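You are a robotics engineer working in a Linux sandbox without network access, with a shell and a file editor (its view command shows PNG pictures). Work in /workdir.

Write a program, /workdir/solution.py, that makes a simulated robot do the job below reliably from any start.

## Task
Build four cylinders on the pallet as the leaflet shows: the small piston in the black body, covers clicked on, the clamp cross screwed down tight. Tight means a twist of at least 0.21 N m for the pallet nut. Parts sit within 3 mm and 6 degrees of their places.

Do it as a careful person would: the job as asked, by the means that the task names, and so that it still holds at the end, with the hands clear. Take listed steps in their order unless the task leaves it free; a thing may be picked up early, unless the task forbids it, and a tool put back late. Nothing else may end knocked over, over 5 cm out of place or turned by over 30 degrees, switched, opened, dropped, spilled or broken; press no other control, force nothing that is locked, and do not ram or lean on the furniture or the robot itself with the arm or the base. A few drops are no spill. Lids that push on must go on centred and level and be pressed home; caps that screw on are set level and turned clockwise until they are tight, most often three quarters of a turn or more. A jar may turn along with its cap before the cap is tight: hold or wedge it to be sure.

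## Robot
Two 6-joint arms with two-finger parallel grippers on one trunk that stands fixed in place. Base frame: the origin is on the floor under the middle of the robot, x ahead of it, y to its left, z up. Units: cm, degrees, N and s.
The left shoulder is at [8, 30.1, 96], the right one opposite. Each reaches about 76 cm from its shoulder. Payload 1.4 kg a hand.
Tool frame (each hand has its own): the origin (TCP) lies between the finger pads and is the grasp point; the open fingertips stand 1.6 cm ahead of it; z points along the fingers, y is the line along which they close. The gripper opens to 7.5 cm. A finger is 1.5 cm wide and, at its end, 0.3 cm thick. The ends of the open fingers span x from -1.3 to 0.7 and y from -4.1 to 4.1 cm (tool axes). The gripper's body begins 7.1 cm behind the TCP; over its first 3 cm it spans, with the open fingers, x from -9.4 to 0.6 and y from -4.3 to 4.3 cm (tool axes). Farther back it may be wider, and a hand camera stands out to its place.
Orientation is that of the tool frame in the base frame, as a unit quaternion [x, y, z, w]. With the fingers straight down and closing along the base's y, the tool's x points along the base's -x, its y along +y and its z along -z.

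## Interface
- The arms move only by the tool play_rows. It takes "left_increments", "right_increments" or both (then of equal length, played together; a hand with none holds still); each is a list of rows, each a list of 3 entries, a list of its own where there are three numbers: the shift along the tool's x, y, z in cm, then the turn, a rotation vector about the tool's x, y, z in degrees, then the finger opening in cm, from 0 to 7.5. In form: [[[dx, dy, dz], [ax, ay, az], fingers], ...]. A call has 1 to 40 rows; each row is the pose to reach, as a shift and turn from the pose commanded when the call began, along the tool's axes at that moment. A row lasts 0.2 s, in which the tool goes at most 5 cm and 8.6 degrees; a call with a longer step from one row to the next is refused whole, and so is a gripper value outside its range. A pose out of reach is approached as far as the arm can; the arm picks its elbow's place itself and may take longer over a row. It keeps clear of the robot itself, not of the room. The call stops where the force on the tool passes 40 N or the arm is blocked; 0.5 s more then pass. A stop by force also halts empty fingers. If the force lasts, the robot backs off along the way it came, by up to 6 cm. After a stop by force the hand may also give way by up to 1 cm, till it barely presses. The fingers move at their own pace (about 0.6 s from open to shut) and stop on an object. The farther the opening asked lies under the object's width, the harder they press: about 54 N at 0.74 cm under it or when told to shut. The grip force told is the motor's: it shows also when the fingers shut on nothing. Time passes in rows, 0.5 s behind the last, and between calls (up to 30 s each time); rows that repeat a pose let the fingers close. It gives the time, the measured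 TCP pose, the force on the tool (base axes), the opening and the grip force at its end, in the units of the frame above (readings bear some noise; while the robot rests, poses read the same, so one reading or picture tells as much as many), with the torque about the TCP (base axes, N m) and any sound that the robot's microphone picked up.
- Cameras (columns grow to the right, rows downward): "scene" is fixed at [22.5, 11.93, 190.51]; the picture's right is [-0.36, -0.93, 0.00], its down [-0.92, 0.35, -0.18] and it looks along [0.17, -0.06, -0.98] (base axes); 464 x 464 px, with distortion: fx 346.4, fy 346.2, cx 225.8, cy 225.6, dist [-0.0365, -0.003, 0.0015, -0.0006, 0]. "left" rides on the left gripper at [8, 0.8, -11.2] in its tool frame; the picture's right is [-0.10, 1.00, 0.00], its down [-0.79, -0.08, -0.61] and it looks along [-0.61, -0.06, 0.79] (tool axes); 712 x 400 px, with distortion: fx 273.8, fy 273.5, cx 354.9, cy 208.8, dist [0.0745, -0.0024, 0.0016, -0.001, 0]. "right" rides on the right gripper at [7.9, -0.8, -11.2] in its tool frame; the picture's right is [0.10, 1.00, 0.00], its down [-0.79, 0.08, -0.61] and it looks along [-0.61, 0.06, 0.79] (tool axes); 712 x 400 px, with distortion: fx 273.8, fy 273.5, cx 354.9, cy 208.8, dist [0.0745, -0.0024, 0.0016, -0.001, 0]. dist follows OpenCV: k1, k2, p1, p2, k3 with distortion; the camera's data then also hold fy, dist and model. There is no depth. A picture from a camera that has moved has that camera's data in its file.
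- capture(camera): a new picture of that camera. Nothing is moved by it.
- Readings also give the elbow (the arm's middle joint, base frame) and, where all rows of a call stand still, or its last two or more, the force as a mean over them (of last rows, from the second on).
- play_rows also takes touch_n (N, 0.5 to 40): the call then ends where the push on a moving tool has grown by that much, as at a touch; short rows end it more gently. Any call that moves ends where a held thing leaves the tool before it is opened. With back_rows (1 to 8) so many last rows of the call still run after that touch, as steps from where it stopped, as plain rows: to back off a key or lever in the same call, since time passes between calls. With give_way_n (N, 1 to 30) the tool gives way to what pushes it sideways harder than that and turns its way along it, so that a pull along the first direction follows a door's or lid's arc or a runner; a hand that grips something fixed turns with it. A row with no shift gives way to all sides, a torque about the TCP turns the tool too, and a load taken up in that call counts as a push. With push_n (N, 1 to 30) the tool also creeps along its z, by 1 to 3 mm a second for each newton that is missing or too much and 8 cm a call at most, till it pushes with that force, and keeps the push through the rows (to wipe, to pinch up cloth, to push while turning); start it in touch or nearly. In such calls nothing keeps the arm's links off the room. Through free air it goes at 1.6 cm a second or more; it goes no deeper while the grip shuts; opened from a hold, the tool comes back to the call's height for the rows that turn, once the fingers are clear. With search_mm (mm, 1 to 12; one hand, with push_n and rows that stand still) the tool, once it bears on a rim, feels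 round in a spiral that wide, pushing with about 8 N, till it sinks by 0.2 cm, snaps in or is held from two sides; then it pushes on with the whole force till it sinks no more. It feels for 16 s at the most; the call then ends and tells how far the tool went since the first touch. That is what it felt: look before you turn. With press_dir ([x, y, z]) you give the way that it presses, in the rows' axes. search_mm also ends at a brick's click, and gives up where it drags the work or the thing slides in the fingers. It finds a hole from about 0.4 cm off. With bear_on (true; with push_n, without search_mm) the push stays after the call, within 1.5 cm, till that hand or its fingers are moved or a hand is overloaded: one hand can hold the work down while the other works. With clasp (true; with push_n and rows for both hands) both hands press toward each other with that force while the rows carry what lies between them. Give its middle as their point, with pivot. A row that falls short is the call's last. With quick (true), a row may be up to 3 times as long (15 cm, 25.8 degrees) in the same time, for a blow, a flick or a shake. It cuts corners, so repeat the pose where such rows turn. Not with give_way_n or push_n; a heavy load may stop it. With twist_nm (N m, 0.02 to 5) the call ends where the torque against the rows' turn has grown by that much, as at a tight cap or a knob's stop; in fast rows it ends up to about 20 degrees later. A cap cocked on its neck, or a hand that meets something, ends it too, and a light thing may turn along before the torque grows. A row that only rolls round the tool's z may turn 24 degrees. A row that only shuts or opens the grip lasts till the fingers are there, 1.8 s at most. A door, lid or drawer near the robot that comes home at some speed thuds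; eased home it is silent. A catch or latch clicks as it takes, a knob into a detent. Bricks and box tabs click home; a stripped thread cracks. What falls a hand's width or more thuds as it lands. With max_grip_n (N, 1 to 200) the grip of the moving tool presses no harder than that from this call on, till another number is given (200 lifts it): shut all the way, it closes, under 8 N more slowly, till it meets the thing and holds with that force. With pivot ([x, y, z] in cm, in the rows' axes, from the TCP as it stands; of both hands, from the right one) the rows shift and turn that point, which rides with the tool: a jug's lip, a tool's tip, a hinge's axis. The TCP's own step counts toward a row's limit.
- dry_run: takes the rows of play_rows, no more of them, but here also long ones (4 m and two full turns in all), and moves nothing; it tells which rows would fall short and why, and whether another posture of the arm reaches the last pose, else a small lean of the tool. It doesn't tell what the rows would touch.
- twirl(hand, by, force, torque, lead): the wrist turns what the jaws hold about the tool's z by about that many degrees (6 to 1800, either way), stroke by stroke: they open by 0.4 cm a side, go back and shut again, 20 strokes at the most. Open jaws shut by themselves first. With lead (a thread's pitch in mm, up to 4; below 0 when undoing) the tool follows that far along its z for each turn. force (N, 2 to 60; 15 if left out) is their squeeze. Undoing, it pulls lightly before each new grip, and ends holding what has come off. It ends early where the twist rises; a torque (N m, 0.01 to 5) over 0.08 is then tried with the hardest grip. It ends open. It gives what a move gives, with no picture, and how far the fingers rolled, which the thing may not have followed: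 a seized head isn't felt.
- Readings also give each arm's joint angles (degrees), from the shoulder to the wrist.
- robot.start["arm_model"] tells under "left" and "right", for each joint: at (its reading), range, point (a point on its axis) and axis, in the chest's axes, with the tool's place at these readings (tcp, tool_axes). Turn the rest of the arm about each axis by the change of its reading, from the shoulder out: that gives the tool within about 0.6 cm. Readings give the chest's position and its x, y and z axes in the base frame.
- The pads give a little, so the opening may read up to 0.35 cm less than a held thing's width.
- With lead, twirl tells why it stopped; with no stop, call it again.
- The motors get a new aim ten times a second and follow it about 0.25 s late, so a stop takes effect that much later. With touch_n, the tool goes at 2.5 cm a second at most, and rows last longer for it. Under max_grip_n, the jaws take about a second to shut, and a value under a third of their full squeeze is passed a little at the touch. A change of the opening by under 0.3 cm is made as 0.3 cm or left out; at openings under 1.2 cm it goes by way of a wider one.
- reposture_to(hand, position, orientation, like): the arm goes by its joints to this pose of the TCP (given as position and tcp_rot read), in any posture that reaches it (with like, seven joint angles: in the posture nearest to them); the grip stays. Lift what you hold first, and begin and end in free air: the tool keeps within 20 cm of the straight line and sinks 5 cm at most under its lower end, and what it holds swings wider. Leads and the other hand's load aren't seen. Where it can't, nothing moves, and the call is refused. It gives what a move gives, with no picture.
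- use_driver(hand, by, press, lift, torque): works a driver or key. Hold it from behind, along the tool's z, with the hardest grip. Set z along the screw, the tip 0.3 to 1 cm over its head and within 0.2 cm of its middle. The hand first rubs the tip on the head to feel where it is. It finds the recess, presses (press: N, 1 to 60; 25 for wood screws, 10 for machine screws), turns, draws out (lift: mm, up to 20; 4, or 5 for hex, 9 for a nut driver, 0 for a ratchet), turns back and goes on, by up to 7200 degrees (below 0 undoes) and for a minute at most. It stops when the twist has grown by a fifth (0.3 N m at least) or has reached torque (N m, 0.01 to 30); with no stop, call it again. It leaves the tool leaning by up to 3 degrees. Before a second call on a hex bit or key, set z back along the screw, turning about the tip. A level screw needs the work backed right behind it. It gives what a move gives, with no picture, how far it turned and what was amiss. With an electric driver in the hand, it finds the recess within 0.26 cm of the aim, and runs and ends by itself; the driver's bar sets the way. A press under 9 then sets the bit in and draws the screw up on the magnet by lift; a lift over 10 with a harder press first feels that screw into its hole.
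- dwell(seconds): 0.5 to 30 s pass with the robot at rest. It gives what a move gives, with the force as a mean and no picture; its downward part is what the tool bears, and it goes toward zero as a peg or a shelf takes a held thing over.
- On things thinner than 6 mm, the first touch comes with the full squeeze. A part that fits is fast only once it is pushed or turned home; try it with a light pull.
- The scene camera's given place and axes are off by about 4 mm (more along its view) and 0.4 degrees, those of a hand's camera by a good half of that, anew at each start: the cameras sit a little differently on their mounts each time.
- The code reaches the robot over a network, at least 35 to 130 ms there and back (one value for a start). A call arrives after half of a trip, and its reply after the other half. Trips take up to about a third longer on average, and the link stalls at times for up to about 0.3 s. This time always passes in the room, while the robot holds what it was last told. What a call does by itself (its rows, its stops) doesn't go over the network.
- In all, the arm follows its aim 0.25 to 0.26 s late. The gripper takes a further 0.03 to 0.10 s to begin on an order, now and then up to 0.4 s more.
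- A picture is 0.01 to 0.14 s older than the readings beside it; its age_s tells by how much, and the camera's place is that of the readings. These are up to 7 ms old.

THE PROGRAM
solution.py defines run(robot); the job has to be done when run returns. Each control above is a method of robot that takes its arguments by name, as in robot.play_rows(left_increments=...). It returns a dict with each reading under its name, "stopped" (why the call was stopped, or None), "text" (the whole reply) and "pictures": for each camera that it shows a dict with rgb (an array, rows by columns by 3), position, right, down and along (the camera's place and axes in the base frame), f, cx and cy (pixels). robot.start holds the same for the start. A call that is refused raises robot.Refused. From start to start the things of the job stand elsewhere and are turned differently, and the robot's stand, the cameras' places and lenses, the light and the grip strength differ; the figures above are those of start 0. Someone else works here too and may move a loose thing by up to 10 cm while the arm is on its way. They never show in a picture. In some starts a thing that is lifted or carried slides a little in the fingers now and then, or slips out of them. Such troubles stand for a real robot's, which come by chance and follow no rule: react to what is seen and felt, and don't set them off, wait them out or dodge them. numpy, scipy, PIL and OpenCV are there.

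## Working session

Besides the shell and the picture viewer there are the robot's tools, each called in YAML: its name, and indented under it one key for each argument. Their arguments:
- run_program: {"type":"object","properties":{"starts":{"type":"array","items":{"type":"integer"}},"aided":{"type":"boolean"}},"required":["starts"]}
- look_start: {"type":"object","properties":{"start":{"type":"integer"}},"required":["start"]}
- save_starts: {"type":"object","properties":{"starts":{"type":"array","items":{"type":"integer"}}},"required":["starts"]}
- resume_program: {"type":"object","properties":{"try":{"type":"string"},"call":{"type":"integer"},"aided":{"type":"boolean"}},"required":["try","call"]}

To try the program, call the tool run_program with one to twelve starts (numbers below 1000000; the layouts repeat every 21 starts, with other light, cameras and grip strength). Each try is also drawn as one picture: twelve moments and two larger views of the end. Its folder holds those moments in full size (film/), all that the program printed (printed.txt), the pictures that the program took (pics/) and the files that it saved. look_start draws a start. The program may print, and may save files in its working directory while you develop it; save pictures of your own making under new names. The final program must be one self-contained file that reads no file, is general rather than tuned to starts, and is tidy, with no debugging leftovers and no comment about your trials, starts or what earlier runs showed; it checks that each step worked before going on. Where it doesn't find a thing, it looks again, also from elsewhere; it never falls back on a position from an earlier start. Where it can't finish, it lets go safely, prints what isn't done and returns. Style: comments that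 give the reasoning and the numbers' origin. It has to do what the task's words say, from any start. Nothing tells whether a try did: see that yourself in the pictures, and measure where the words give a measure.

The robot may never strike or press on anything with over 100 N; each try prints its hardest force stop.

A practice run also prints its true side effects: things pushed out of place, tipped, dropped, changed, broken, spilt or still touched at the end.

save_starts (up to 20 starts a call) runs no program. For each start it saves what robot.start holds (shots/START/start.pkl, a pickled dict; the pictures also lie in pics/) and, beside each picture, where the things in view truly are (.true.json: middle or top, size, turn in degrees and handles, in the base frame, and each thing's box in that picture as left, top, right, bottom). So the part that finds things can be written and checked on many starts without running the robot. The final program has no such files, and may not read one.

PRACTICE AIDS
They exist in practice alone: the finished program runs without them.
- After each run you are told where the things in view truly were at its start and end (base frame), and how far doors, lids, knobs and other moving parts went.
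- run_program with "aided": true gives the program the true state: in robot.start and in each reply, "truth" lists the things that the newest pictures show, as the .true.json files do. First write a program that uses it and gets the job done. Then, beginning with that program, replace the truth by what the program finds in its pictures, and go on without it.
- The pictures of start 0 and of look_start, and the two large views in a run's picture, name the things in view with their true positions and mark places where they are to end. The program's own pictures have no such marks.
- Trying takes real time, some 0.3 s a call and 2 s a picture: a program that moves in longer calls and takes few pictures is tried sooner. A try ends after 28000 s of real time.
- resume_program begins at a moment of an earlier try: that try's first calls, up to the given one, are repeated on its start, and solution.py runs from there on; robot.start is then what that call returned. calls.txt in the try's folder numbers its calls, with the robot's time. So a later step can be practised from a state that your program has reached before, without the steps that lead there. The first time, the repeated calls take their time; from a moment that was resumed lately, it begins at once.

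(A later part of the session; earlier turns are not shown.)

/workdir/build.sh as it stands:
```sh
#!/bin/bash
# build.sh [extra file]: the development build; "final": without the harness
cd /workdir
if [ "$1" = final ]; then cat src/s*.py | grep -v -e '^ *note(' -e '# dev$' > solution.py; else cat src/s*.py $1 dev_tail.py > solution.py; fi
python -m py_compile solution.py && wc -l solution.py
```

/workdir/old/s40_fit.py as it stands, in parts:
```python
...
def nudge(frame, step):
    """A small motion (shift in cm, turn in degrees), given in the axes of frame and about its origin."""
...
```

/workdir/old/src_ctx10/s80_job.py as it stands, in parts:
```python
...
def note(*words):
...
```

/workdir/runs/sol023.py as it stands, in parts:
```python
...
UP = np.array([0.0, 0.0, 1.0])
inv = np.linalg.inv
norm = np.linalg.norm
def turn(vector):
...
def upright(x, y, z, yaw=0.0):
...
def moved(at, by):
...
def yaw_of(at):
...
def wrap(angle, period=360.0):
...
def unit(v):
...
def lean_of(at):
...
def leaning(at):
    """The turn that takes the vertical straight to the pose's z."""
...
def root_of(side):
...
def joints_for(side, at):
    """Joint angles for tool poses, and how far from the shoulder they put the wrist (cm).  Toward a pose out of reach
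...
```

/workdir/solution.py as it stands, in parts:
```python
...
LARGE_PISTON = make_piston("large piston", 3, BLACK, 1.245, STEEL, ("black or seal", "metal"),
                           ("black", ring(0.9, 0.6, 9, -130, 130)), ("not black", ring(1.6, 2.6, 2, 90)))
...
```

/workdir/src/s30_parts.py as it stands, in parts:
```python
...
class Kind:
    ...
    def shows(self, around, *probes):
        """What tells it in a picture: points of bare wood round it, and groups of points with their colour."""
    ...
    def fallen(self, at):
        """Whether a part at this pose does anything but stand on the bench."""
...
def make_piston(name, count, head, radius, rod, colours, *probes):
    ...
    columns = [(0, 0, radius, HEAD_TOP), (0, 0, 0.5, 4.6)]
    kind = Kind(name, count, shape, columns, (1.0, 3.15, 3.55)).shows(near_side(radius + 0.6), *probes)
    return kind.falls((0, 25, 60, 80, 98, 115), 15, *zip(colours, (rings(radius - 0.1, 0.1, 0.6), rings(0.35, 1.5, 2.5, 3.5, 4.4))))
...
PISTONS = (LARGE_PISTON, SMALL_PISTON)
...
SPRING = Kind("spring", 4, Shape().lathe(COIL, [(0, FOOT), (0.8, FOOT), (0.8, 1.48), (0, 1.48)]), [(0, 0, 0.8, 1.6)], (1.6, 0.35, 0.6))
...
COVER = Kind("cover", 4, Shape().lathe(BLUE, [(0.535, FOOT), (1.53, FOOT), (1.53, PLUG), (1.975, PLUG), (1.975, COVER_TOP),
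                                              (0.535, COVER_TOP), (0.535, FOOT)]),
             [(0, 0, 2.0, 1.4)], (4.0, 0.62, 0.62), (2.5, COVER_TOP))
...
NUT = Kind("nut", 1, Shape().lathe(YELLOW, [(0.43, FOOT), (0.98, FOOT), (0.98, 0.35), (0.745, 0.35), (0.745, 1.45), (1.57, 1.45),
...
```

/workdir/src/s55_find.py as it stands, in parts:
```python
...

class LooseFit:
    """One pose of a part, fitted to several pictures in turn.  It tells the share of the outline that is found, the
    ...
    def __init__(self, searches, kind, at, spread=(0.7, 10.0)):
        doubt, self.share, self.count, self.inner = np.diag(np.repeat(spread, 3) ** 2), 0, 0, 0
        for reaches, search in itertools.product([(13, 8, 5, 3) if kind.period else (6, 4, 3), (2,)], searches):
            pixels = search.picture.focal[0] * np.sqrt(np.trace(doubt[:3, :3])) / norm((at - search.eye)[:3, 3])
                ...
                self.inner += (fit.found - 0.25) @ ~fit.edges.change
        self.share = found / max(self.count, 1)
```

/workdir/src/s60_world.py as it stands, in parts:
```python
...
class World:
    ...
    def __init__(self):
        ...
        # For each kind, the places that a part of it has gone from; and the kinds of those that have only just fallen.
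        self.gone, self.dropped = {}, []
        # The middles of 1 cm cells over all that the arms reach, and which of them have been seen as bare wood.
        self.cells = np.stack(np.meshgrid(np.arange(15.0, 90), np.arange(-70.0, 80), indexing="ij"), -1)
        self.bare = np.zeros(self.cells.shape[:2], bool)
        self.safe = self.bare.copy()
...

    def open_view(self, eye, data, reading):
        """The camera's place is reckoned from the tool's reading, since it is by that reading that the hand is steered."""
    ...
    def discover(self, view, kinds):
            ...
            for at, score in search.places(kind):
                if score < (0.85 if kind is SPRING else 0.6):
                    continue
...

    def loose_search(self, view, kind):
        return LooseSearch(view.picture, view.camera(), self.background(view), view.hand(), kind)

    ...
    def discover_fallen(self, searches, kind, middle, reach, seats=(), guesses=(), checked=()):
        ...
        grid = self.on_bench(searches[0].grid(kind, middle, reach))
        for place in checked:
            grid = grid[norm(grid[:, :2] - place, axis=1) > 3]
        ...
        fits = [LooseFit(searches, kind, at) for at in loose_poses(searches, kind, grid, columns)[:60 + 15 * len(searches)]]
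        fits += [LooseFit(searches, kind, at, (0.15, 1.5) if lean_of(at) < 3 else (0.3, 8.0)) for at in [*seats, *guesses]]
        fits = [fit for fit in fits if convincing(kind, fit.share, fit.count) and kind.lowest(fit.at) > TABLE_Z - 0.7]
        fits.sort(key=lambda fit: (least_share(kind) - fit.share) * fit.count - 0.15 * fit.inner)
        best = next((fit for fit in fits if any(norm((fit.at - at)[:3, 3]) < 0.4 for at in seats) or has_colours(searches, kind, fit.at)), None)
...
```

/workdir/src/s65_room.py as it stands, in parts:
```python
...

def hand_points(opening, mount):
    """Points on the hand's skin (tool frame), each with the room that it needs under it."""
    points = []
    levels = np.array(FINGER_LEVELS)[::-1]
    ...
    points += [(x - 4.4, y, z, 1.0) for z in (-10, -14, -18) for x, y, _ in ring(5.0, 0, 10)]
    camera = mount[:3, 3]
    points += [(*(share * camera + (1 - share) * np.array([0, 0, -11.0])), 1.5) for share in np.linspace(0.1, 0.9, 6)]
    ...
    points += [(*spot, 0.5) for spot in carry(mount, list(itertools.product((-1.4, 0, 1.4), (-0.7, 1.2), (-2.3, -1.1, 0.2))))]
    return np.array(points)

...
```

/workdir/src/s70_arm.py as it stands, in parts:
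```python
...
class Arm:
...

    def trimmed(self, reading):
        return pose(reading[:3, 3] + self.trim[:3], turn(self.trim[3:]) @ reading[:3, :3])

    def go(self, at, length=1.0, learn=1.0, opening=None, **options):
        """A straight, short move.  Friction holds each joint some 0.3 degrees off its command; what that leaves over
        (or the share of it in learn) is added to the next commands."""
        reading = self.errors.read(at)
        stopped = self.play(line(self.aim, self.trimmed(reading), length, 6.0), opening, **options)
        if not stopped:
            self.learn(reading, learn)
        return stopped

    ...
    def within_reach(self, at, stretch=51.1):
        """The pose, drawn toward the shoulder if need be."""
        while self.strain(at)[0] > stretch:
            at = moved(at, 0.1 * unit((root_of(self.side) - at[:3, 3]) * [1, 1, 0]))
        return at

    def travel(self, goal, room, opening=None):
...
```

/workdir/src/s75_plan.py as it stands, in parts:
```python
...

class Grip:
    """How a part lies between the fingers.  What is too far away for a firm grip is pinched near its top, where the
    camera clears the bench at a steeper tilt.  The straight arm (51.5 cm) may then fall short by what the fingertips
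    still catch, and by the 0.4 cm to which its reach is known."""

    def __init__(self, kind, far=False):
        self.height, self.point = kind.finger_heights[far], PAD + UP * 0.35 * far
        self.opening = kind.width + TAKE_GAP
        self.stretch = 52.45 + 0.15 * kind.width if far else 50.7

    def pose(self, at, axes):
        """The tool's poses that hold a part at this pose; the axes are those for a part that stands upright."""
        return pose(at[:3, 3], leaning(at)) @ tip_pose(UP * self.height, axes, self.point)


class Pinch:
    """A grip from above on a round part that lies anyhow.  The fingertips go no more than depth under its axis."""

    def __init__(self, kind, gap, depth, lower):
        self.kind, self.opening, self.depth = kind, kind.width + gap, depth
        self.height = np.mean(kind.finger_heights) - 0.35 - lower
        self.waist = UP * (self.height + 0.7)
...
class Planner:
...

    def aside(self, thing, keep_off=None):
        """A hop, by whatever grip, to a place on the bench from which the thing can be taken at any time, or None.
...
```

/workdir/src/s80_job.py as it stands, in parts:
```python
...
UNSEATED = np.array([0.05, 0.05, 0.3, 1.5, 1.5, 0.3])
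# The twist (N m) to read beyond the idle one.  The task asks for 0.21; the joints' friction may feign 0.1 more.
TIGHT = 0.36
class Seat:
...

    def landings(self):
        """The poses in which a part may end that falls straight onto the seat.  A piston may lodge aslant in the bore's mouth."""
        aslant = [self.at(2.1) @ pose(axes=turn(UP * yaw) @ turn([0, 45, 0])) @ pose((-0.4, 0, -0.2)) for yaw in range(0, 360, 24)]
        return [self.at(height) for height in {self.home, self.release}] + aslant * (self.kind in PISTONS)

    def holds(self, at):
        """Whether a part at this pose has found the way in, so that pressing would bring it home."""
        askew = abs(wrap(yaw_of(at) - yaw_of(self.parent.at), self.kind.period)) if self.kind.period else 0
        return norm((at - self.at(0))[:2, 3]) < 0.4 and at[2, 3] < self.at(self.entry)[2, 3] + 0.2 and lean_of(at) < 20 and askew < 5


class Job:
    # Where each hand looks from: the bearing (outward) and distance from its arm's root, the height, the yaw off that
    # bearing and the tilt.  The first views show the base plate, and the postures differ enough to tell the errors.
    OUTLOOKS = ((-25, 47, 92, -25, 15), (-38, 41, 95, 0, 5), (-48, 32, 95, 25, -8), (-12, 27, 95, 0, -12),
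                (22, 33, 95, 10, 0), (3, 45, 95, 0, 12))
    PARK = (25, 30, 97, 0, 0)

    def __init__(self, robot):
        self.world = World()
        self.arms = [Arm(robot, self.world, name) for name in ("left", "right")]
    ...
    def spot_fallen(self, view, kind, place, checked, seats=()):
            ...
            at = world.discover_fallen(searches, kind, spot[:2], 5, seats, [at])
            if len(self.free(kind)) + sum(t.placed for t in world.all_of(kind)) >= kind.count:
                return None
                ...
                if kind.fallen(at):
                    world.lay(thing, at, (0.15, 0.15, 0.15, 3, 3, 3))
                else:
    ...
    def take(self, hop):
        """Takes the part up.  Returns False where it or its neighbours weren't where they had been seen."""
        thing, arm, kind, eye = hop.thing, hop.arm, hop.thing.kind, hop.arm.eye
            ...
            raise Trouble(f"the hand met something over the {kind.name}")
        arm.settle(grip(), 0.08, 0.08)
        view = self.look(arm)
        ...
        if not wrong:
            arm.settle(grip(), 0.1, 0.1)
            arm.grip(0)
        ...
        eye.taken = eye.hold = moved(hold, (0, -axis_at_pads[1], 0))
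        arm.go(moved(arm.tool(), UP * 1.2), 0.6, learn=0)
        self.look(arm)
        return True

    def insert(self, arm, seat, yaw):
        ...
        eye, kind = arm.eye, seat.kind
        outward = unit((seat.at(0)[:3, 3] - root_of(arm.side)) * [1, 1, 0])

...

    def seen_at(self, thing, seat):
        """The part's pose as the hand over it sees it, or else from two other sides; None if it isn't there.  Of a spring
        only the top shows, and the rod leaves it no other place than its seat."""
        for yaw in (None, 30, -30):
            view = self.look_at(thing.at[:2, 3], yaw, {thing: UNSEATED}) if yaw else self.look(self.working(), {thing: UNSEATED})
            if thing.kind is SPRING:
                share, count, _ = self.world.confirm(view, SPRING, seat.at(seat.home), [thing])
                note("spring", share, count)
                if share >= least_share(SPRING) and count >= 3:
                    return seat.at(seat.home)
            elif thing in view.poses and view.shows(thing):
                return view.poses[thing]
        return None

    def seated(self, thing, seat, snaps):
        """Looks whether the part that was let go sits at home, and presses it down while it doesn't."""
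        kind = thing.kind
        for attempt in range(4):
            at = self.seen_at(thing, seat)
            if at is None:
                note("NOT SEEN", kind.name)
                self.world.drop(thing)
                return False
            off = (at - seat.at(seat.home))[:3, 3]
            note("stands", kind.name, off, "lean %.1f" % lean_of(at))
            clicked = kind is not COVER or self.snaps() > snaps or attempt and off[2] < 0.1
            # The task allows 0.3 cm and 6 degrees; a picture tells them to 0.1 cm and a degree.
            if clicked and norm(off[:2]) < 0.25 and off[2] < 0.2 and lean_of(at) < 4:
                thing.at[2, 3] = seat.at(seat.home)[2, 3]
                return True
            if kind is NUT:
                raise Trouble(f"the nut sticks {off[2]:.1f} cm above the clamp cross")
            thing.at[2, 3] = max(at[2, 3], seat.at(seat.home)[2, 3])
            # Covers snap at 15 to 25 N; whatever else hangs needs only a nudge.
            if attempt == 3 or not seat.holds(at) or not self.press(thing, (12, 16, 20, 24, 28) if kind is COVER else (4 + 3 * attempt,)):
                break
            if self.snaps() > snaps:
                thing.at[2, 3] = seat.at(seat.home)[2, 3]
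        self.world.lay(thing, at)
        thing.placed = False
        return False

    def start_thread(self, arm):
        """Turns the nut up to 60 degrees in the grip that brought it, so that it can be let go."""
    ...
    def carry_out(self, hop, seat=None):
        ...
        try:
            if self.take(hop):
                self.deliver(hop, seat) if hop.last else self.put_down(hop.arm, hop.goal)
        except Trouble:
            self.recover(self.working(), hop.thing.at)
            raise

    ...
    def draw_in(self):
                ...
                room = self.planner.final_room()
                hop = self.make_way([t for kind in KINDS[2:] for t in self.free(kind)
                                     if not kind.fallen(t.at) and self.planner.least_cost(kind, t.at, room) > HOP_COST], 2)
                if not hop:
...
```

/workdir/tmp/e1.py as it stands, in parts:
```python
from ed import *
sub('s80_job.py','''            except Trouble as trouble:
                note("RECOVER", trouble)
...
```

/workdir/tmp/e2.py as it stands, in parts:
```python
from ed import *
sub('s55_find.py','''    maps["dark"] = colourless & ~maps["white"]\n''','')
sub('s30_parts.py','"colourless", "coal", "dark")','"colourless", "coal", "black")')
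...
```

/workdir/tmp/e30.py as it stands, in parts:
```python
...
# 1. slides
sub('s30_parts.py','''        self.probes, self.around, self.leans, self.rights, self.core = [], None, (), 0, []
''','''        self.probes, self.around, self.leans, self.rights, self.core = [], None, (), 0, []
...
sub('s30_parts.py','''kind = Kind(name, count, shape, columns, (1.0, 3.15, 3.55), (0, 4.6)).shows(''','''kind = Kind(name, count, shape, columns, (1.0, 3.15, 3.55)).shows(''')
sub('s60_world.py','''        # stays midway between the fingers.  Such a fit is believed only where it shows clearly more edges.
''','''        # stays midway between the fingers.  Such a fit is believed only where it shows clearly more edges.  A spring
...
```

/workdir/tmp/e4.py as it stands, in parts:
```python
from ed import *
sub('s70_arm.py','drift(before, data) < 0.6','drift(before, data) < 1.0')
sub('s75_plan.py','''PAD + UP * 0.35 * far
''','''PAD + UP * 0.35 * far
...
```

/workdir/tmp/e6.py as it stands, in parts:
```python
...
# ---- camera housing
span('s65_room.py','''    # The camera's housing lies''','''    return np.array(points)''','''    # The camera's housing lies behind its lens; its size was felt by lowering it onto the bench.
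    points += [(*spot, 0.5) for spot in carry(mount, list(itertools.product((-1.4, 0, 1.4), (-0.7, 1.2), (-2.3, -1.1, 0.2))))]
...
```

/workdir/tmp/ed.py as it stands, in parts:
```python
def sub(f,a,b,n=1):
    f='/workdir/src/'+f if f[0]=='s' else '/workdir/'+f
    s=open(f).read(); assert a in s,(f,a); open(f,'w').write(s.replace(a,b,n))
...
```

```bash
cd /workdir/tmp; grep -n "hand_points(" ../src/*.py | cut -c1-170; cat > e31.py <<'E'
from ed import *
import re
# 3. far grips
sub('s65_room.py','''

def hand_points(opening, mount):''','''# The camera's housing lies behind its lens, which is at x = 8 and z = -11.2; its size was felt by lowering it onto the bench.
HOUSING = np.array([(x, y, z) for x, z in ((10.1, -12.6), (9.4, -11.6), (8.6, -10.6), (7.1, -11.8)) for y in (-2.2, -0.7, 0.7, 2.2)])
HOUSING_ROOM = 0.35


def hand_points(opening):''')
span('s65_room.py','''    camera = mount[:3, 3]''','''    return np.array(points)''','''    points += [(x, y, -11.1, 1.5) for x in np.linspace(0.8, 7.2, 6) for y in (-0.5, 0.5)]
    points += [(*spot, HOUSING_ROOM) for spot in HOUSING]
''')
for f in ('s70_arm.py','s75_plan.py','s80_job.py'):
    s=open('/workdir/src/'+f).read()
    s=re.sub(r'(hand_points\([^\n]*?), (self\.eye|arm\.eye|eye|self\.arms\[0\]\.eye)\.mount\)',r'\1)',s)
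    open('/workdir/src/'+f,'w').write(s)
span('s75_plan.py','class Grip:','class Pinch:','''class Grip:
    """How a part lies between the fingers.  What is too far away for a firm grip is pinched at a steeper tilt, as much
    higher up as the camera needs to clear the bench.  The straight arm (51.5 cm) may then fall short by what the fingertips
    still catch, and by the 0.4 cm to which its reach is known.  Friction lets it come no nearer its aim than 0.25 cm."""

    def __init__(self, kind, far=False):
        self.height, self.point = kind.finger_heights[0], PAD + UP * 0.35 * far
        self.lift = (kind.finger_heights[1] - self.height) * far
        self.opening = kind.width + TAKE_GAP
        self.stretch, self.slack = (52.45 + 0.15 * kind.width, 0.25) if far else (50.7, 0.1)

    def pose(self, at, axes):
        """The tool's poses that hold a part at this pose; the axes are those for a part that stands upright."""
        poses = tip_pose(UP * self.height, axes, self.point)
        poses[..., 2, 3] += np.clip(HOUSING_ROOM + 0.02 - poses[..., 2, :] @ np.r_[HOUSING[0], 1], 0, self.lift)
        return pose(at[:3, 3], leaning(at)) @ poses


''')
sub('s75_plan.py','''        self.kind, self.opening, self.depth = kind, kind.width + gap, depth
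        self.height = np.mean(kind.finger_heights) - 0.35 - lower''','''        self.kind, self.opening, self.depth, self.slack = kind, kind.width + gap, depth, 0.1
        self.height = min(np.mean(kind.finger_heights) - 0.35, 3.0) - lower''')
sub('s30_parts.py','(1.0, 3.15, 3.55)','(1.0, 3.15, 3.85)')
sub('s80_job.py','arm.settle(grip(), 0.08, 0.08)','arm.settle(grip(), 0.8 * hop.grip.slack, 0.8 * hop.grip.slack)')
sub('s80_job.py','arm.settle(grip(), 0.1, 0.1)','arm.settle(grip(), hop.grip.slack, hop.grip.slack)')
span('s70_arm.py','    def trimmed(self, reading):','    def go(self','''    def trimmed(self, reading):
        """The command for a reading.  A nearly straight arm keeps its stretch, since the least change swings the elbow,
        and friction then throws the hand up or down."""
        at = pose(reading[:3, 3] + self.trim[:3], turn(self.trim[3:]) @ reading[:3, :3])
        wanted, stretch = joints_for(self.side, np.array([reading, at]))[1]
        return moved(at, (wanted - stretch) * (wanted > 51.3) * self.outward(at))

    def outward(self, at):
        return unit((at[:3, 3] - root_of(self.side)) * [1, 1, 0])

''')
span('s70_arm.py','        while self.strain(at)[0] > stretch:','        return at\n','''        for _ in range(4):
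            at = moved(at, min(0, stretch - self.strain(at)[0]) * self.outward(at))
''')
sub('s80_job.py','''outward = unit((seat.at(0)[:3, 3] - root_of(arm.side)) * [1, 1, 0])''','''outward = arm.outward(seat.at(0))''')

# 2. pistons
span('s80_job.py','    def landings(self):','class Job:','''    def landings(self):
        """The poses in which a part may end that falls straight onto the seat.  A piston may jam in the bore, at 12 degrees
        if small and up to 22 if large, or lodge aslant in its mouth."""
        ways = ((0.9, 12, (0, 0, -0.36)), (1.05, 22, (0, 0, -0.36)), (2.1, 45, (-0.4, 0, -0.2))) if self.kind in PISTONS else ()
        return [self.at(height) for height in {self.home, self.release}] + [
            self.at(height) @ pose(axes=turn(UP * yaw) @ turn([0, lean, 0])) @ pose(foot) for height, lean, foot in ways for yaw in range(0, 360, 24)]

    def holds(self, at):
        """Whether a part at this pose has found the way in, so that it needs only to be helped home."""
        askew = abs(wrap(yaw_of(at) - yaw_of(self.parent.at), self.kind.period)) if self.kind.period else 0
        return (norm((at - self.at(0))[:2, 3]) < 0.4 and at[2, 3] < self.at(self.entry)[2, 3] + 0.2 and askew < 5
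                and lean_of(at) < (30 if self.kind in PISTONS else 20))

    def fits(self, at):
        """Whether a part at this pose is home.  The task allows 0.3 cm and 6 degrees; a picture tells them to 0.1 cm and a degree."""
        off = (at - self.at(self.home))[:3, 3]
        return norm(off[:2]) < 0.25 and off[2] < 0.2 and lean_of(at) < 4


''')
span('s80_job.py','    def seen_at(self, thing, seat):','    def start_thread(','''    def seen_at(self, thing, seat):
        """The part's pose as the hand over it sees it, or else from two other sides; None if it isn't there.  Of a spring
        only the top shows, and the rod leaves it no other place than its seat."""
        for yaw in (None, 30, -30):
            view = self.look_at(thing.at[:2, 3], yaw, {thing: UNSEATED}) if yaw else self.look(self.working(), {thing: UNSEATED})
            at = view.poses.get(thing) if view.shows(thing) else None
            if thing.kind is SPRING:
                share, count, _ = self.world.confirm(view, SPRING, seat.at(seat.home), [thing])
                note("spring", share, count)
                at = seat.at(seat.home) if share >= least_share(SPRING) and count >= 3 else None
            # A piston that leans toward the camera or away from it looks too low or too high.
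            if thing.kind in PISTONS and (at is None or not seat.fits(at) or at[2, 3] < seat.at(seat.home)[2, 3] - 0.25):
                return self.stance(thing, seat)
            if at is not None:
                return at
        return None

    def stance(self, piston, seat):
        """A piston's pose from three close views of its rod, or None.  Unless it leans, it has slid home by itself."""
        top = seat.at(seat.home + 0.7 * piston.kind.height)[:3, 3]
        searches = [self.world.loose_search(self.peer(top, yaw), piston.kind, [piston]) for yaw in (40, 0, -40)]
        best = max((LooseFit(searches, piston.kind, at, landing_spread(at)) for at in seat.landings()), key=LooseFit.merit)
        note("STANCE", best.share, best.count, best.count and lean_of(best.at))
        if best.share < least_share(piston.kind):
            return None
        return best.at if lean_of(best.at) > 6 else seat.at(seat.home)

    def straighten(self, piston, seat):
        """Sets a piston upright that has jammed in its bore; pulled out, it could lift the body.  Returns False if it can't."""
        hop = self.planner.straighten(piston, seat.at(seat.home + 0.15))
        if not (hop and self.take(hop)):
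            return False
        try:
            hop.arm.go(hop.goal @ inv(hop.arm.eye.hold), 0.3, learn=0)
            self.lower(hop.arm, lambda up: moved(hop.goal @ inv(hop.arm.eye.hold), UP * up), 0, 0.3)
        finally:
            self.let_go(hop.arm)
        self.world.put(piston, seat.at(seat.home), 0.1)
        hop.arm.rise(3.5)
        return True

    def seated(self, thing, seat, snaps):
        """Looks whether the part that was let go sits at home, and helps it there while it doesn't."""
        kind = thing.kind
        for attempt in range(4):
            at = self.seen_at(thing, seat)
            if at is None:
                note("NOT SEEN", kind.name)
                self.world.drop(thing)
                return False
            home = seat.at(seat.home)[2, 3]
            note("stands", kind.name, (at - seat.at(seat.home))[:3, 3], "lean %.1f" % lean_of(at))
            clicked = kind is not COVER or self.snaps() > snaps or attempt and at[2, 3] < home + 0.1
            if clicked and seat.fits(at):
                thing.at[2, 3] = home
                return True
            if kind is NUT:
                raise Trouble(f"the nut sticks {at[2, 3] - home:.1f} cm above the clamp cross")
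            if attempt == 3 or not seat.holds(at):
                break
            if kind in PISTONS:
                self.world.lay(thing, at, LYING)
                helped = self.straighten(thing, seat)
            else:
                thing.at[2, 3] = max(at[2, 3], home)
                # Covers snap at 15 to 25 N; whatever else hangs needs only a nudge.
                helped = self.press(thing, (12, 16, 20, 24, 28) if kind is COVER else (4 + 3 * attempt,))
            if not helped:
                break
            if self.snaps() > snaps:
                thing.at[2, 3] = home
        self.world.lay(thing, at)
        thing.placed = False
        return False

''')
sub('s80_job.py','''world.lay(thing, at, (0.15, 0.15, 0.15, 3, 3, 3))''','''world.lay(thing, at, LYING)''')
sub('s80_job.py','''# The twist (N m)''','''# How well three views tell the pose of a part that doesn't stand upright.
LYING = (0.15, 0.15, 0.15, 3, 3, 3)
# The twist (N m)''')
sub('s80_job.py','''        arm.go(moved(arm.tool(), UP * 1.2), 0.6, learn=0)
        self.look(arm)
        return True
''','''        return True
''')
sub('s80_job.py','''"""Takes the part up.  Returns''','''"""Closes the fingers on the part.  Returns''')
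sub('s80_job.py','''            if self.take(hop):
                self.deliver''','''            if self.take(hop):
                hop.arm.go(moved(hop.arm.tool(), UP * 1.2), 0.6, learn=0)
                self.look(hop.arm)
                self.deliver''')
sub('s75_plan.py','''    def aside(self, thing''','''    def straighten(self, thing, goal):
        """The hop that sets a leaning part upright where it is, without turning it, or None."""
        leaves = self.costs(thing.kind, goal, self.room([thing], goal[:3, 3]), LEAVE_GAP)
        return self.hop(thing, self.costs(thing.kind, thing.at, self.room_round(thing)), leaves, np.where(YAWS == -180, 0, np.inf), goal, True)

    def aside(self, thing''')
sub('s60_world.py','''    def loose_search(self, view, kind):
        return LooseSearch(view.picture, view.camera(), self.background(view), view.hand(), kind)''','''    def loose_search(self, view, kind, without=()):
        return LooseSearch(view.picture, view.camera(), self.background(view, without), view.hand(), kind)''')
sub('s60_world.py','''(0.15, 1.5) if lean_of(at) < 3 else (0.3, 8.0))''','''landing_spread(at))''')
sub('s60_world.py','''fits.sort(key=lambda fit: (least_share(kind) - fit.share) * fit.count - 0.15 * fit.inner)''','''fits.sort(key=LooseFit.merit, reverse=True)''')
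sub('s55_find.py','''class LooseFit:''','''def landing_spread(at):
    """How far a part may lie from a guessed pose (cm, degrees).  An upright one is held so by what it stands on."""
    return (0.15, 1.5) if lean_of(at) < 3 else (0.3, 8.0)


class LooseFit:''')
sub('s55_find.py','''        doubt, self.share, self.count, self.inner = np.diag(np.repeat(spread, 3) ** 2), 0, 0, 0
''','''        doubt = np.diag(np.repeat(spread, 3) ** 2)
        self.kind, self.share, self.count, self.inner = kind, 0, 0, 0
''')
sub('s55_find.py','''        self.share = found / max(self.count, 1)
''','''        self.share = found / max(self.count, 1)

    def merit(self):
        return (self.share - least_share(self.kind)) * self.count + 0.15 * self.inner
''')

# 4. phantoms
sub('s80_job.py','''                hop = self.make_way([t for kind in KINDS[2:] for t in self.free(kind)
                                     if not kind.fallen(t.at)''','''                hop = self.make_way([t for kind in KINDS[2:] if self.world.placed(kind) < kind.count for t in self.free(kind)
                                     if not kind.fallen(t.at)''')
sub('s80_job.py','''sum(t.placed for t in world.all_of(kind)) >= kind.count''','''world.placed(kind) >= kind.count''')
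sub('s60_world.py','''    def open_view(self''','''    def placed(self, kind):
        return sum(t.placed for t in self.all_of(kind))

    def open_view(self''')
E
python e31.py; cd ..; grep -n "hand_points(" src/*.py | cut -c1-170; ./build.sh
```

```text
../src/s65_room.py:10:def hand_points(opening, mount):
../src/s70_arm.py:170:        points = hand_points(max(self.width, opening or 0), self.eye.mount)
../src/s75_plan.py:85:    gap[can] = room.clearance(poses[can], hand_points(opening, arm.eye.mount))
../src/s75_plan.py:241:        shut = hand_points(kind.width + 0.3, self.arms[0].eye.mount) * [1, 1, 1, 0] + [0, 0, 0, 1]
../src/s80_job.py:227:            gap = self.planner.room_round(thing).clearance(grip(), hand_points(arm.width, eye.mount))
src/s65_room.py:13:def hand_points(opening):
src/s70_arm.py:177:        points = hand_points(max(self.width, opening or 0))
src/s75_plan.py:88:    gap[can] = room.clearance(poses[can], hand_points(opening))
src/s75_plan.py:249:        shut = hand_points(kind.width + 0.3) * [1, 1, 1, 0] + [0, 0, 0, 1]
src/s80_job.py:237:            gap = self.planner.room_round(thing).clearance(grip(), hand_points(arm.width))
2742 solution.py
```

```bash
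cd /workdir/tmp; cat > e32.py <<'E'
from ed import *
sub('s60_world.py','''        self.gone, self.dropped = {}, []
''','''        self.gone, self.dropped = {}, []
        # The kind and the place, for each time that a hand has come for a part in vain.
        self.in_vain = []
''')
sub('s60_world.py','''    def open_view(self''','''    def shunned(self, kind):
        """The places where a hand has come in vain again and again.  Something else looks like such a part there."""
        places = [place for other, place in self.in_vain if other is kind]
        return [a for a in places if sum(norm(a - b) < 2 for b in places) > 3]

    def open_view(self''')
sub('s60_world.py','''                if score < (0.85 if kind is SPRING else 0.6):''','''                if score < (0.85 if kind is SPRING else 0.6) or any(norm(at[:2, 3] - place) < 3 for place in self.shunned(kind)):''')
sub('s60_world.py','''        for place in checked:''','''        for place in [*checked, *self.shunned(kind)]:''')
sub('s80_job.py','''else self.put_down(hop.arm, hop.goal)
''','''else self.put_down(hop.arm, hop.goal)
            else:
                self.world.in_vain.append((hop.thing.kind, hop.thing.at[:2, 3]))
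''')
E
python e32.py; cd ..; cat > tmp/ex.py <<'E'

def _short(self):
    self.draw_in()
    for t in self.world.all_of(LARGE_PISTON): print(t.at[:3,3].round(1), round(lean_of(t.at)), end=' ')
Job.build = _short
E
./build.sh tmp/ex.py; cp solution.py runs/sol024.py
```

```text
2756 solution.py
```

run_program:
  starts: [5,26,47,68,89,110]
  aided: true

```text
start 5: the program ran to its end; ended at 71 s after 63 calls; force stops 0; side effects: none; picture: runs/024_start5/film.png
truly, at the start (base frame, cm): cylinder pallet middle [62.8, 30.2, 78.0], turned -93.0 degrees; cylinder body middle [43.0, 9.0, 75.6], turned -168.0 degrees; large piston middle [80.3, -23.0, 76.3], turned 167.0 degrees; return spring middle [51.4, -11.7, 74.8], turned 166.0 degrees; cylinder body middle [44.0, 41.7, 75.6], turned 100.0 degrees; small piston middle [41.5, -33.7, 76.3], turned -50.0 degrees; return spring middle [49.6, -38.1, 74.8], turned -84.0 degrees; cylinder body middle [49.0, 31.3, 75.6], turned -161.0 degrees; large piston middle [49.1, -32.0, 76.3], turned -17.0 degrees; return spring middle [37.4, 16.5, 74.8], turned -87.0 degrees; cylinder body middle [42.7, 49.7, 75.6], turned 81.0 degrees; large piston middle [36.8, -19.8, 76.3], turned -5.0 degrees; return spring middle [59.5, -30.0, 74.8], turned 145.0 degrees; clamp cross middle [63.8, -15.3, 75.1], turned 96.0 degrees; cylinder cover middle [43.1, 18.9, 74.7], turned -4.0 degrees; cylinder cover middle [34.8, 21.3, 74.7], turned 10.0 degrees
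truly, at the end (base frame, cm): cylinder pallet middle [62.8, 30.2, 78.0], turned -93.0 degrees; cylinder body middle [43.0, 9.0, 75.6], turned -168.0 degrees; large piston middle [55.3, -21.3, 76.3], turned 172.0 degrees; return spring middle [51.4, -11.7, 74.8], turned 166.0 degrees; cylinder body middle [44.0, 41.7, 75.6], turned 100.0 degrees; small piston middle [41.5, -33.7, 76.3], turned -50.0 degrees; return spring middle [49.6, -38.1, 74.8], turned -84.0 degrees; cylinder body middle [49.0, 31.3, 75.6], turned -161.0 degrees; large piston middle [49.1, -32.0, 76.3], turned -17.0 degrees; cylinder body middle [42.7, 49.7, 75.6], turned 81.0 degrees; large piston middle [36.8, -19.8, 76.3], turned -5.0 degrees; return spring middle [59.5, -30.0, 74.8], turned 145.0 degrees; clamp cross middle [63.8, -15.3, 75.1], turned 96.0 degrees; cylinder cover middle [43.1, 18.9, 74.7], turned -4.0 degrees; cylinder cover middle [34.8, 21.3, 74.7], turned 10.0 degrees; cylinder cover middle [40.9, 2.9, 74.7], turned 90.0 degrees
[ 36.5 -19.9  74. ] 0 [ 55.1 -21.   74. ] 0 [ 49.1 -31.8  74. ] 0 The four cylinders are built and clamped.
real 73 cpu 15

start 26: the program ran to its end; ended at 109 s after 100 calls; force stops 0; side effects: none; picture: runs/024_start26/film.png
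truly, at the start (base frame, cm): cylinder pallet middle [62.8, 30.2, 78.0], turned -93.0 degrees; cylinder body middle [43.0, 9.0, 75.6], turned -168.0 degrees; large piston middle [80.3, -23.0, 76.3], turned 167.0 degrees; return spring middle [51.4, -11.7, 74.8], turned 166.0 degrees; cylinder body middle [44.0, 41.7, 75.6], turned 100.0 degrees; small piston middle [41.5, -33.7, 76.3], turned -50.0 degrees; return spring middle [49.6, -38.1, 74.8], turned -84.0 degrees; cylinder body middle [49.0, 31.3, 75.6], turned -161.0 degrees; large piston middle [49.1, -32.0, 76.3], turned -17.0 degrees; return spring middle [37.4, 16.5, 74.8], turned -87.0 degrees; cylinder body middle [42.7, 49.7, 75.6], turned 81.0 degrees; large piston middle [36.8, -19.8, 76.3], turned -5.0 degrees; return spring middle [59.5, -30.0, 74.8], turned 145.0 degrees; clamp cross middle [63.8, -15.3, 75.1], turned 96.0 degrees; cylinder cover middle [43.1, 18.9, 74.7], turned -4.0 degrees; cylinder cover middle [34.8, 21.3, 74.7], turned 10.0 degrees
truly, at the end (base frame, cm): cylinder pallet middle [62.8, 30.2, 78.0], turned -93.0 degrees; cylinder body middle [43.0, 9.0, 75.6], turned -168.0 degrees; large piston middle [56.4, -17.5, 76.3], turned 177.0 degrees; return spring middle [51.4, -11.7, 74.8], turned 166.0 degrees; cylinder body middle [44.0, 41.7, 75.6], turned 100.0 degrees; small piston middle [41.5, -33.7, 76.3], turned -50.0 degrees; return spring middle [49.6, -38.1, 74.8], turned -84.0 degrees; cylinder body middle [49.0, 31.3, 75.6], turned -161.0 degrees; large piston middle [49.1, -32.0, 76.3], turned -17.0 degrees; return spring middle [37.4, 16.5, 74.8], turned -87.0 degrees; cylinder body middle [42.7, 49.7, 75.6], turned 81.0 degrees; large piston middle [36.8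, -19.8, 76.3], turned -5.0 degrees; return spring middle [59.5, -30.0, 74.8], turned 145.0 degrees; clamp cross middle [63.8, -15.3, 75.1], turned 96.0 degrees; cylinder cover middle [43.1, 18.9, 74.7], turned -4.0 degrees; cylinder cover middle [34.8, 21.3, 74.7], turned 10.0 degrees
[ 36.6 -19.9  74. ] 0 [ 56.1 -17.   74. ] 0 [ 49.2 -31.7  74. ] 0 The four cylinders are built and clamped.
real 125 cpu 20

start 47: the program ran to its end; ended at 75 s after 70 calls; force stops 0; side effects: none; picture: runs/024_start47/film.png
truly, at the start (base frame, cm): cylinder pallet middle [62.8, 30.2, 78.0], turned -93.0 degrees; cylinder body middle [43.0, 9.0, 75.6], turned -168.0 degrees; large piston middle [80.3, -23.0, 76.3], turned 167.0 degrees; return spring middle [51.4, -11.7, 74.8], turned 166.0 degrees; cylinder body middle [44.0, 41.7, 75.6], turned 100.0 degrees; small piston middle [41.5, -33.7, 76.3], turned -50.0 degrees; return spring middle [49.6, -38.1, 74.8], turned -84.0 degrees; cylinder body middle [49.0, 31.3, 75.6], turned -161.0 degrees; large piston middle [49.1, -32.0, 76.3], turned -17.0 degrees; return spring middle [37.4, 16.5, 74.8], turned -87.0 degrees; cylinder body middle [42.7, 49.7, 75.6], turned 81.0 degrees; large piston middle [36.8, -19.8, 76.3], turned -5.0 degrees; return spring middle [59.5, -30.0, 74.8], turned 145.0 degrees; clamp cross middle [63.8, -15.3, 75.1], turned 96.0 degrees; cylinder cover middle [43.1, 18.9, 74.7], turned -4.0 degrees; cylinder cover middle [34.8, 21.3, 74.7], turned 10.0 degrees
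truly, at the end (base frame, cm): cylinder pallet middle [62.8, 30.2, 78.0], turned -93.0 degrees; cylinder body middle [43.0, 9.0, 75.6], turned -168.0 degrees; large piston middle [56.7, -21.3, 76.3], turned 172.0 degrees; return spring middle [51.4, -11.7, 74.8], turned 166.0 degrees; cylinder body middle [44.0, 41.7, 75.6], turned 100.0 degrees; small piston middle [41.5, -33.7, 76.3], turned -50.0 degrees; return spring middle [49.6, -38.1, 74.8], turned -84.0 degrees; cylinder body middle [49.0, 31.3, 75.6], turned -161.0 degrees; large piston middle [49.1, -32.0, 76.3], turned -17.0 degrees; return spring middle [37.4, 16.5, 74.8], turned -87.0 degrees; cylinder body middle [42.7, 49.7, 75.6], turned 81.0 degrees; large piston middle [36.8, -19.8, 76.3], turned -5.0 degrees; return spring middle [59.5, -30.0, 74.8], turned 145.0 degrees; clamp cross middle [63.8, -15.3, 75.1], turned 96.0 degrees; cylinder cover middle [34.8, 21.3, 74.7], turned 10.0 degrees; cylinder cover middle [40.9, 2.9, 74.7], turned 90.0 degrees
[ 37.1 -19.9  74. ] 0 [ 80.7 -22.2  74. ] 0 [ 57.1 -20.9  74. ] 0 [ 49.7 -31.8  74. ] 0 The four cylinders are built and clamped.
real 93 cpu 17

start 68: the program ran to its end; ended at 73 s after 73 calls; force stops 0; side effects: none; picture: runs/024_start68/film.png
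truly, at the start (base frame, cm): cylinder pallet middle [62.8, 30.2, 78.0], turned -93.0 degrees; cylinder body middle [43.0, 9.0, 75.6], turned -168.0 degrees; large piston middle [80.3, -23.0, 76.3], turned 167.0 degrees; return spring middle [51.4, -11.7, 74.8], turned 166.0 degrees; cylinder body middle [44.0, 41.7, 75.6], turned 100.0 degrees; small piston middle [41.5, -33.7, 76.3], turned -50.0 degrees; return spring middle [49.6, -38.1, 74.8], turned -84.0 degrees; cylinder body middle [49.0, 31.3, 75.6], turned -161.0 degrees; large piston middle [49.1, -32.0, 76.3], turned -17.0 degrees; return spring middle [37.4, 16.5, 74.8], turned -87.0 degrees; cylinder body middle [42.7, 49.7, 75.6], turned 81.0 degrees; large piston middle [36.8, -19.8, 76.3], turned -5.0 degrees; return spring middle [59.5, -30.0, 74.8], turned 145.0 degrees; clamp cross middle [63.8, -15.3, 75.1], turned 96.0 degrees; cylinder cover middle [43.1, 18.9, 74.7], turned -4.0 degrees; cylinder cover middle [34.8, 21.3, 74.7], turned 10.0 degrees
truly, at the end (base frame, cm): cylinder pallet middle [62.8, 30.2, 78.0], turned -93.0 degrees; cylinder body middle [43.0, 9.0, 75.6], turned -168.0 degrees; large piston middle [55.9, -17.2, 76.3], turned 177.0 degrees; return spring middle [51.4, -11.7, 74.8], turned 166.0 degrees; cylinder body middle [44.0, 41.7, 75.6], turned 100.0 degrees; small piston middle [41.5, -33.7, 76.3], turned -50.0 degrees; return spring middle [49.6, -38.1, 74.8], turned -84.0 degrees; cylinder body middle [49.0, 31.3, 75.6], turned -161.0 degrees; large piston middle [49.1, -32.0, 76.3], turned -17.0 degrees; large piston middle [36.8, -19.8, 76.3], turned -5.0 degrees; return spring middle [59.5, -30.0, 74.8], turned 145.0 degrees; clamp cross middle [63.8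, -15.3, 75.1], turned 96.0 degrees; cylinder cover middle [43.1, 18.9, 74.7], turned -4.0 degrees; cylinder cover middle [34.8, 21.3, 74.7], turned 10.0 degrees; cylinder cover middle [40.9, 2.9, 74.7], turned 90.0 degrees; cylinder cover middle [34.9, -3.7, 74.7], turned -63.0 degrees
[ 37. -20.  74.] 0 [ 56.1 -17.   74. ] 0 [ 49.6 -31.9  74. ] 0 The four cylinders are built and clamped.
real 83 cpu 15

start 89: the program ran to its end; ended at 74 s after 79 calls; force stops 0; side effects: none; picture: runs/024_start89/film.png
truly, at the start (base frame, cm): cylinder pallet middle [62.8, 30.2, 78.0], turned -93.0 degrees; cylinder body middle [43.0, 9.0, 75.6], turned -168.0 degrees; large piston middle [80.4, -23.0, 76.3], turned 167.0 degrees; return spring middle [51.4, -11.7, 74.8], turned 166.0 degrees; cylinder body middle [44.0, 41.7, 75.6], turned 100.0 degrees; small piston middle [41.6, -33.7, 76.3], turned -50.0 degrees; return spring middle [49.6, -38.1, 74.8], turned -84.0 degrees; cylinder body middle [49.0, 31.3, 75.6], turned -161.0 degrees; large piston middle [49.1, -31.9, 76.3], turned -17.0 degrees; return spring middle [37.4, 16.6, 74.8], turned -86.0 degrees; cylinder body middle [42.6, 49.8, 75.6], turned 81.0 degrees; large piston middle [36.8, -19.8, 76.3], turned -5.0 degrees; return spring middle [59.5, -29.9, 74.8], turned 145.0 degrees; clamp cross middle [63.8, -15.3, 75.1], turned 96.0 degrees; cylinder cover middle [43.1, 18.9, 74.7], turned -4.0 degrees; cylinder cover middle [34.8, 21.3, 74.7], turned 10.0 degrees
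truly, at the end (base frame, cm): cylinder pallet middle [62.8, 30.2, 78.0], turned -93.0 degrees; cylinder body middle [43.0, 9.0, 75.6], turned -168.0 degrees; large piston middle [55.9, -16.0, 76.3], turned 177.0 degrees; return spring middle [51.4, -11.7, 74.8], turned 166.0 degrees; cylinder body middle [44.0, 41.7, 75.6], turned 100.0 degrees; small piston middle [41.6, -33.7, 76.3], turned -50.0 degrees; return spring middle [49.6, -38.1, 74.8], turned -84.0 degrees; cylinder body middle [49.0, 31.3, 75.6], turned -161.0 degrees; large piston middle [49.1, -31.9, 76.3], turned -17.0 degrees; cylinder body middle [42.6, 49.8, 75.6], turned 81.0 degrees; large piston middle [36.8, -19.8, 76.3], turned -5.0 degrees; return spring middle [59.5, -29.9, 74.8], turned 145.0 degrees; clamp cross middle [63.8, -15.3, 75.1], turned 96.0 degrees; cylinder cover middle [43.1, 18.9, 74.7], turned -4.0 degrees; cylinder cover middle [34.8, 21.3, 74.7], turned 10.0 degrees; cylinder cover middle [40.9, 2.9, 74.7], turned 90.0 degrees
[ 36.9 -20.1  74. ] 0 [ 56. -16.  74.] 0 [ 49.5 -32.   74. ] 0 The four cylinders are built and clamped.
real 82 cpu 16

start 110: the program ran to its end; ended at 76 s after 73 calls; force stops 0; side effects: none; picture: runs/024_start110/film.png
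truly, at the start (base frame, cm): cylinder pallet middle [62.8, 30.2, 78.0], turned -93.0 degrees; cylinder body middle [43.0, 9.0, 75.6], turned -168.0 degrees; large piston middle [80.3, -23.0, 76.3], turned 167.0 degrees; return spring middle [51.4, -11.7, 74.8], turned 166.0 degrees; cylinder body middle [44.0, 41.7, 75.6], turned 100.0 degrees; small piston middle [41.5, -33.7, 76.3], turned -50.0 degrees; return spring middle [49.6, -38.1, 74.8], turned -84.0 degrees; cylinder body middle [49.0, 31.3, 75.6], turned -161.0 degrees; large piston middle [49.1, -32.0, 76.3], turned -17.0 degrees; return spring middle [37.4, 16.5, 74.8], turned -87.0 degrees; cylinder body middle [42.7, 49.7, 75.6], turned 81.0 degrees; large piston middle [36.8, -19.8, 76.3], turned -5.0 degrees; return spring middle [59.5, -30.0, 74.8], turned 145.0 degrees; clamp cross middle [63.8, -15.3, 75.1], turned 96.0 degrees; cylinder cover middle [43.1, 18.9, 74.7], turned -4.0 degrees; cylinder cover middle [34.8, 21.3, 74.7], turned 10.0 degrees
truly, at the end (base frame, cm): cylinder pallet middle [62.8, 30.2, 78.0], turned -93.0 degrees; cylinder body middle [43.0, 9.0, 75.6], turned -168.0 degrees; large piston middle [55.7, -26.1, 76.3], turned 168.0 degrees; return spring middle [51.4, -11.7, 74.8], turned 166.0 degrees; cylinder body middle [44.0, 41.7, 75.6], turned 100.0 degrees; small piston middle [41.5, -33.7, 76.3], turned -50.0 degrees; return spring middle [49.6, -38.1, 74.8], turned -84.0 degrees; cylinder body middle [49.0, 31.3, 75.6], turned -161.0 degrees; large piston middle [49.1, -32.0, 76.3], turned -17.0 degrees; cylinder body middle [42.7, 49.7, 75.6], turned 81.0 degrees; large piston middle [36.8, -19.8, 76.3], turned -5.0 degrees; return spring middle [59.5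, -30.0, 74.8], turned 145.0 degrees; clamp cross middle [63.8, -15.3, 75.1], turned 96.0 degrees; cylinder cover middle [43.1, 18.9, 74.7], turned -4.0 degrees; cylinder cover middle [34.8, 21.3, 74.7], turned 10.0 degrees; cylinder cover middle [40.9, 2.9, 74.7], turned 90.0 degrees
[ 36.9 -20.1  74. ] 0 [ 56.  -26.1  74. ] 0 [ 49.5 -32.1  74. ] 0 The four cylinders are built and clamped.
real 96 cpu 15
```

```bash
cd /workdir; for r in 5 26 47 68 89 110; do echo $r; grep -e HOP -e taken -e "gap" -e FAIL -e DROP -e FALLEN -e counts runs/024_start$r/log.txt | cut -c1-130; done; grep -A22 "HOP large" runs/024_start47/log.txt | grep -v drift | cut -c1-140
```

```text
5
[40 33] counts []
[40 33] HOP large piston [ 80.17 -22.16] right cost 10.9 tilt 68 yaw 5 Grip lean 0 to 0 [ 55. -21.  74.] False
[43 48] gap 2.7999997 miss [-0.36  0.21  5.34]
[46 50] gap 2.9593797 miss [-0.19  0.03  0.11]
[47 52] taken large piston width 0.84 off [ 0.86 -0.02  1.51]
26
[43 31] counts []
[43 31] HOP large piston [ 80.31 -21.95] right cost 10.8 tilt 68 yaw 5 Grip lean 0 to 0 [ 56. -17.  74.] False
[46 47] gap 2.7999997 miss [-0.35 -0.03  4.88]
[50 49] gap 2.7999997 miss [-0.06 -0.01  0.03]
[51 50] taken large piston width 0.84 off [0.85 0.02 1.35]
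[79 82] FAILURE something is under the large piston
[81 84] HOP large piston [ 80.23 -21.93] right cost 10.5 tilt 68 yaw 5 Grip lean 0 to 0 [ 56. -17.  74.] False
[83 88] gap 2.6793797 miss [-0.34 -0.06  4.74]
[86 90] gap 2.6793797 miss [-0.08 -0.03  0.08]
[87 91] taken large piston width 0.84 off [ 0.78 -0.01  1.35]
47
[46 35] counts [('large piston', 4)]
[46 35] HOP large piston [ 80.62 -22.18] right cost 11.8 tilt 68 yaw 5 Grip lean 0 to 0 [ 57. -21.  74.] False
[49 52] gap 1.0 miss [-0.35  0.25  4.81]
[53 54] gap 1.0 miss [-0.04  0.    0.21]
[54 56] taken large piston width 0.82 off [ 0.9  -0.03  1.4 ]
68
[46 34] counts []
[46 34] HOP large piston [ 80.75 -22.21] right cost 10.9 tilt 68 yaw 5 Grip lean 0 to 0 [ 56. -17.  74.] False
[52 50] gap 2.7999997 miss [-0.32  0.11  4.75]
[56 52] gap 2.9593797 miss [0.07 0.08 0.2 ]
[57 54] taken large piston width 0.86 off [ 0.78 -0.06  1.3 ]
89
[49 34] counts []
[49 34] HOP large piston [ 80.63 -22.52] right cost 10.9 tilt 68 yaw 5 Grip lean 0 to 0 [ 56. -16.  74.] False
[58 52] gap 2.7999997 miss [-0.33 -0.04  4.77]
[62 54] gap 2.9593797 miss [-0.04 -0.01 -0.08]
[63 56] taken large piston width 0.82 off [0.72 0.02 1.35]
110
[43 35] counts []
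[43 35] HOP large piston [ 80.6  -22.45] right cost 10.7 tilt 68 yaw 5 Grip lean 0 to 0 [ 56. -26.  74.] False
[46 50] gap 2.7999997 miss [-0.32 -0.22  4.87]
[56 56] gap 2.7999997 miss [ 0.15 -0.08 -0.12]
[57 57] taken large piston width 0.83 off [0.66 0.1  1.14]
[46 35] HOP large piston [ 80.62 -22.18] right cost 11.8 tilt 68 yaw 5 Grip lean 0 to 0 [ 57. -21.  74.] False
[47 52]     r 18 rows [ 79.05 -22.2   83.61] lag [ 0.06 -0.12 -0.09] F [1.9 0.8 0.3] T [-0.02  0.05 -0.01] w 2.79  
[49 52]     look shift [0.08 0.14 0.21] [ 0.17 -0.13  0.05] largep:0.80/28 largep:0.84/26
[49 52] gap 1.0 miss [-0.35  0.25  4.81]
[50 54]     r 4 rows [ 79.44 -22.37  79.65] lag [ 0.05 -0.08 -0.22] F [ 5.   0.7 -1.8] T [-0.01  0.05 -0.02] w 2.79  
[51 54]     r 2 rows [ 79.45 -22.32  79.19] lag [ 0.03 -0.08 -0.4 ] F [-2.1 -1.2  0.7] T [-0.01  0.03 -0.03] w 2.79  
[53 54]     look shift [0.06 0.01 0.03] [-0.03  0.05 -0.  ] largep:0.89/41 largep:0.81/65
[53 54] gap 1.0 miss [-0.04  0.    0.21]
[54 56]     r 1 rows [ 79.59 -22.28  79.21] lag [-0.06 -0.11 -0.39] F [ 1.6  0.8 -0.6] T [0.   0.01 0.03] w 0.82  
[54 56] taken large piston width 0.82 off [ 0.9  -0.03  1.4 ]
[55 57]     r 2 rows [ 79.42 -22.3   79.33] lag [ 0.16 -0.07  0.68] F [ 3.2 -0.3 -2.1] T [ 0.02  0.03 -0.04] w 0.82  
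[57 57]     hold share 0.85/57 surprise 1.7 loose [-0.12 -0.02  0.01 -0.54  1.82 -0.01] used [-0.13 -0.03 -0.44 -0.54  1.82 -0.01]
[57 57]     look shift [ 0.01 -0.   -0.05] [-0.    0.03 -0.  ] *largep:0.85/57 largep:0.73/39
[58 61]     r 16 rows [ 56.06 -21.37  81.53] lag [0.05 0.22 0.05] F [ 0.4 -0.4  1. ] T [0.   0.02 0.06] w 0.82  
[60 61]     hold share 0.46/139 surprise 0.5 loose [ 0.04  0.02 -0.    0.1  -0.71 -0.01] used [ 0.01  0.   -0.   -0.04 -0.17 -0.  ]
[60 61]     look shift [-0.12 -0.13  0.1 ] [-0.08  0.04 -0.04] *largep:0.46/139 basepl:0.96/70 clampc:0.99/169 largep:0.00/38 spring:0.84/19
[61 63]     r 3 rows [ 55.89 -21.05  80.47] lag [0.26 0.12 0.25] F [-0.7 -0.5 -0.6] T [ 0.    0.03 -0.01] w 0.82  
[62 64]     r 1 rows [ 56.2  -21.07  80.19] lag [0.16 0.06 0.13] F [-0.2  0.1  0.5] T [-0.02  0.06  0.  ] w 0.82  
[63 65]     r 2 rows [ 56.17 -21.05  79.7 ] lag [ 0.12 -0.01  0.1 ] F [-1.1  0.1  1.5] T [0.03 0.03 0.04] w 0.82  
```

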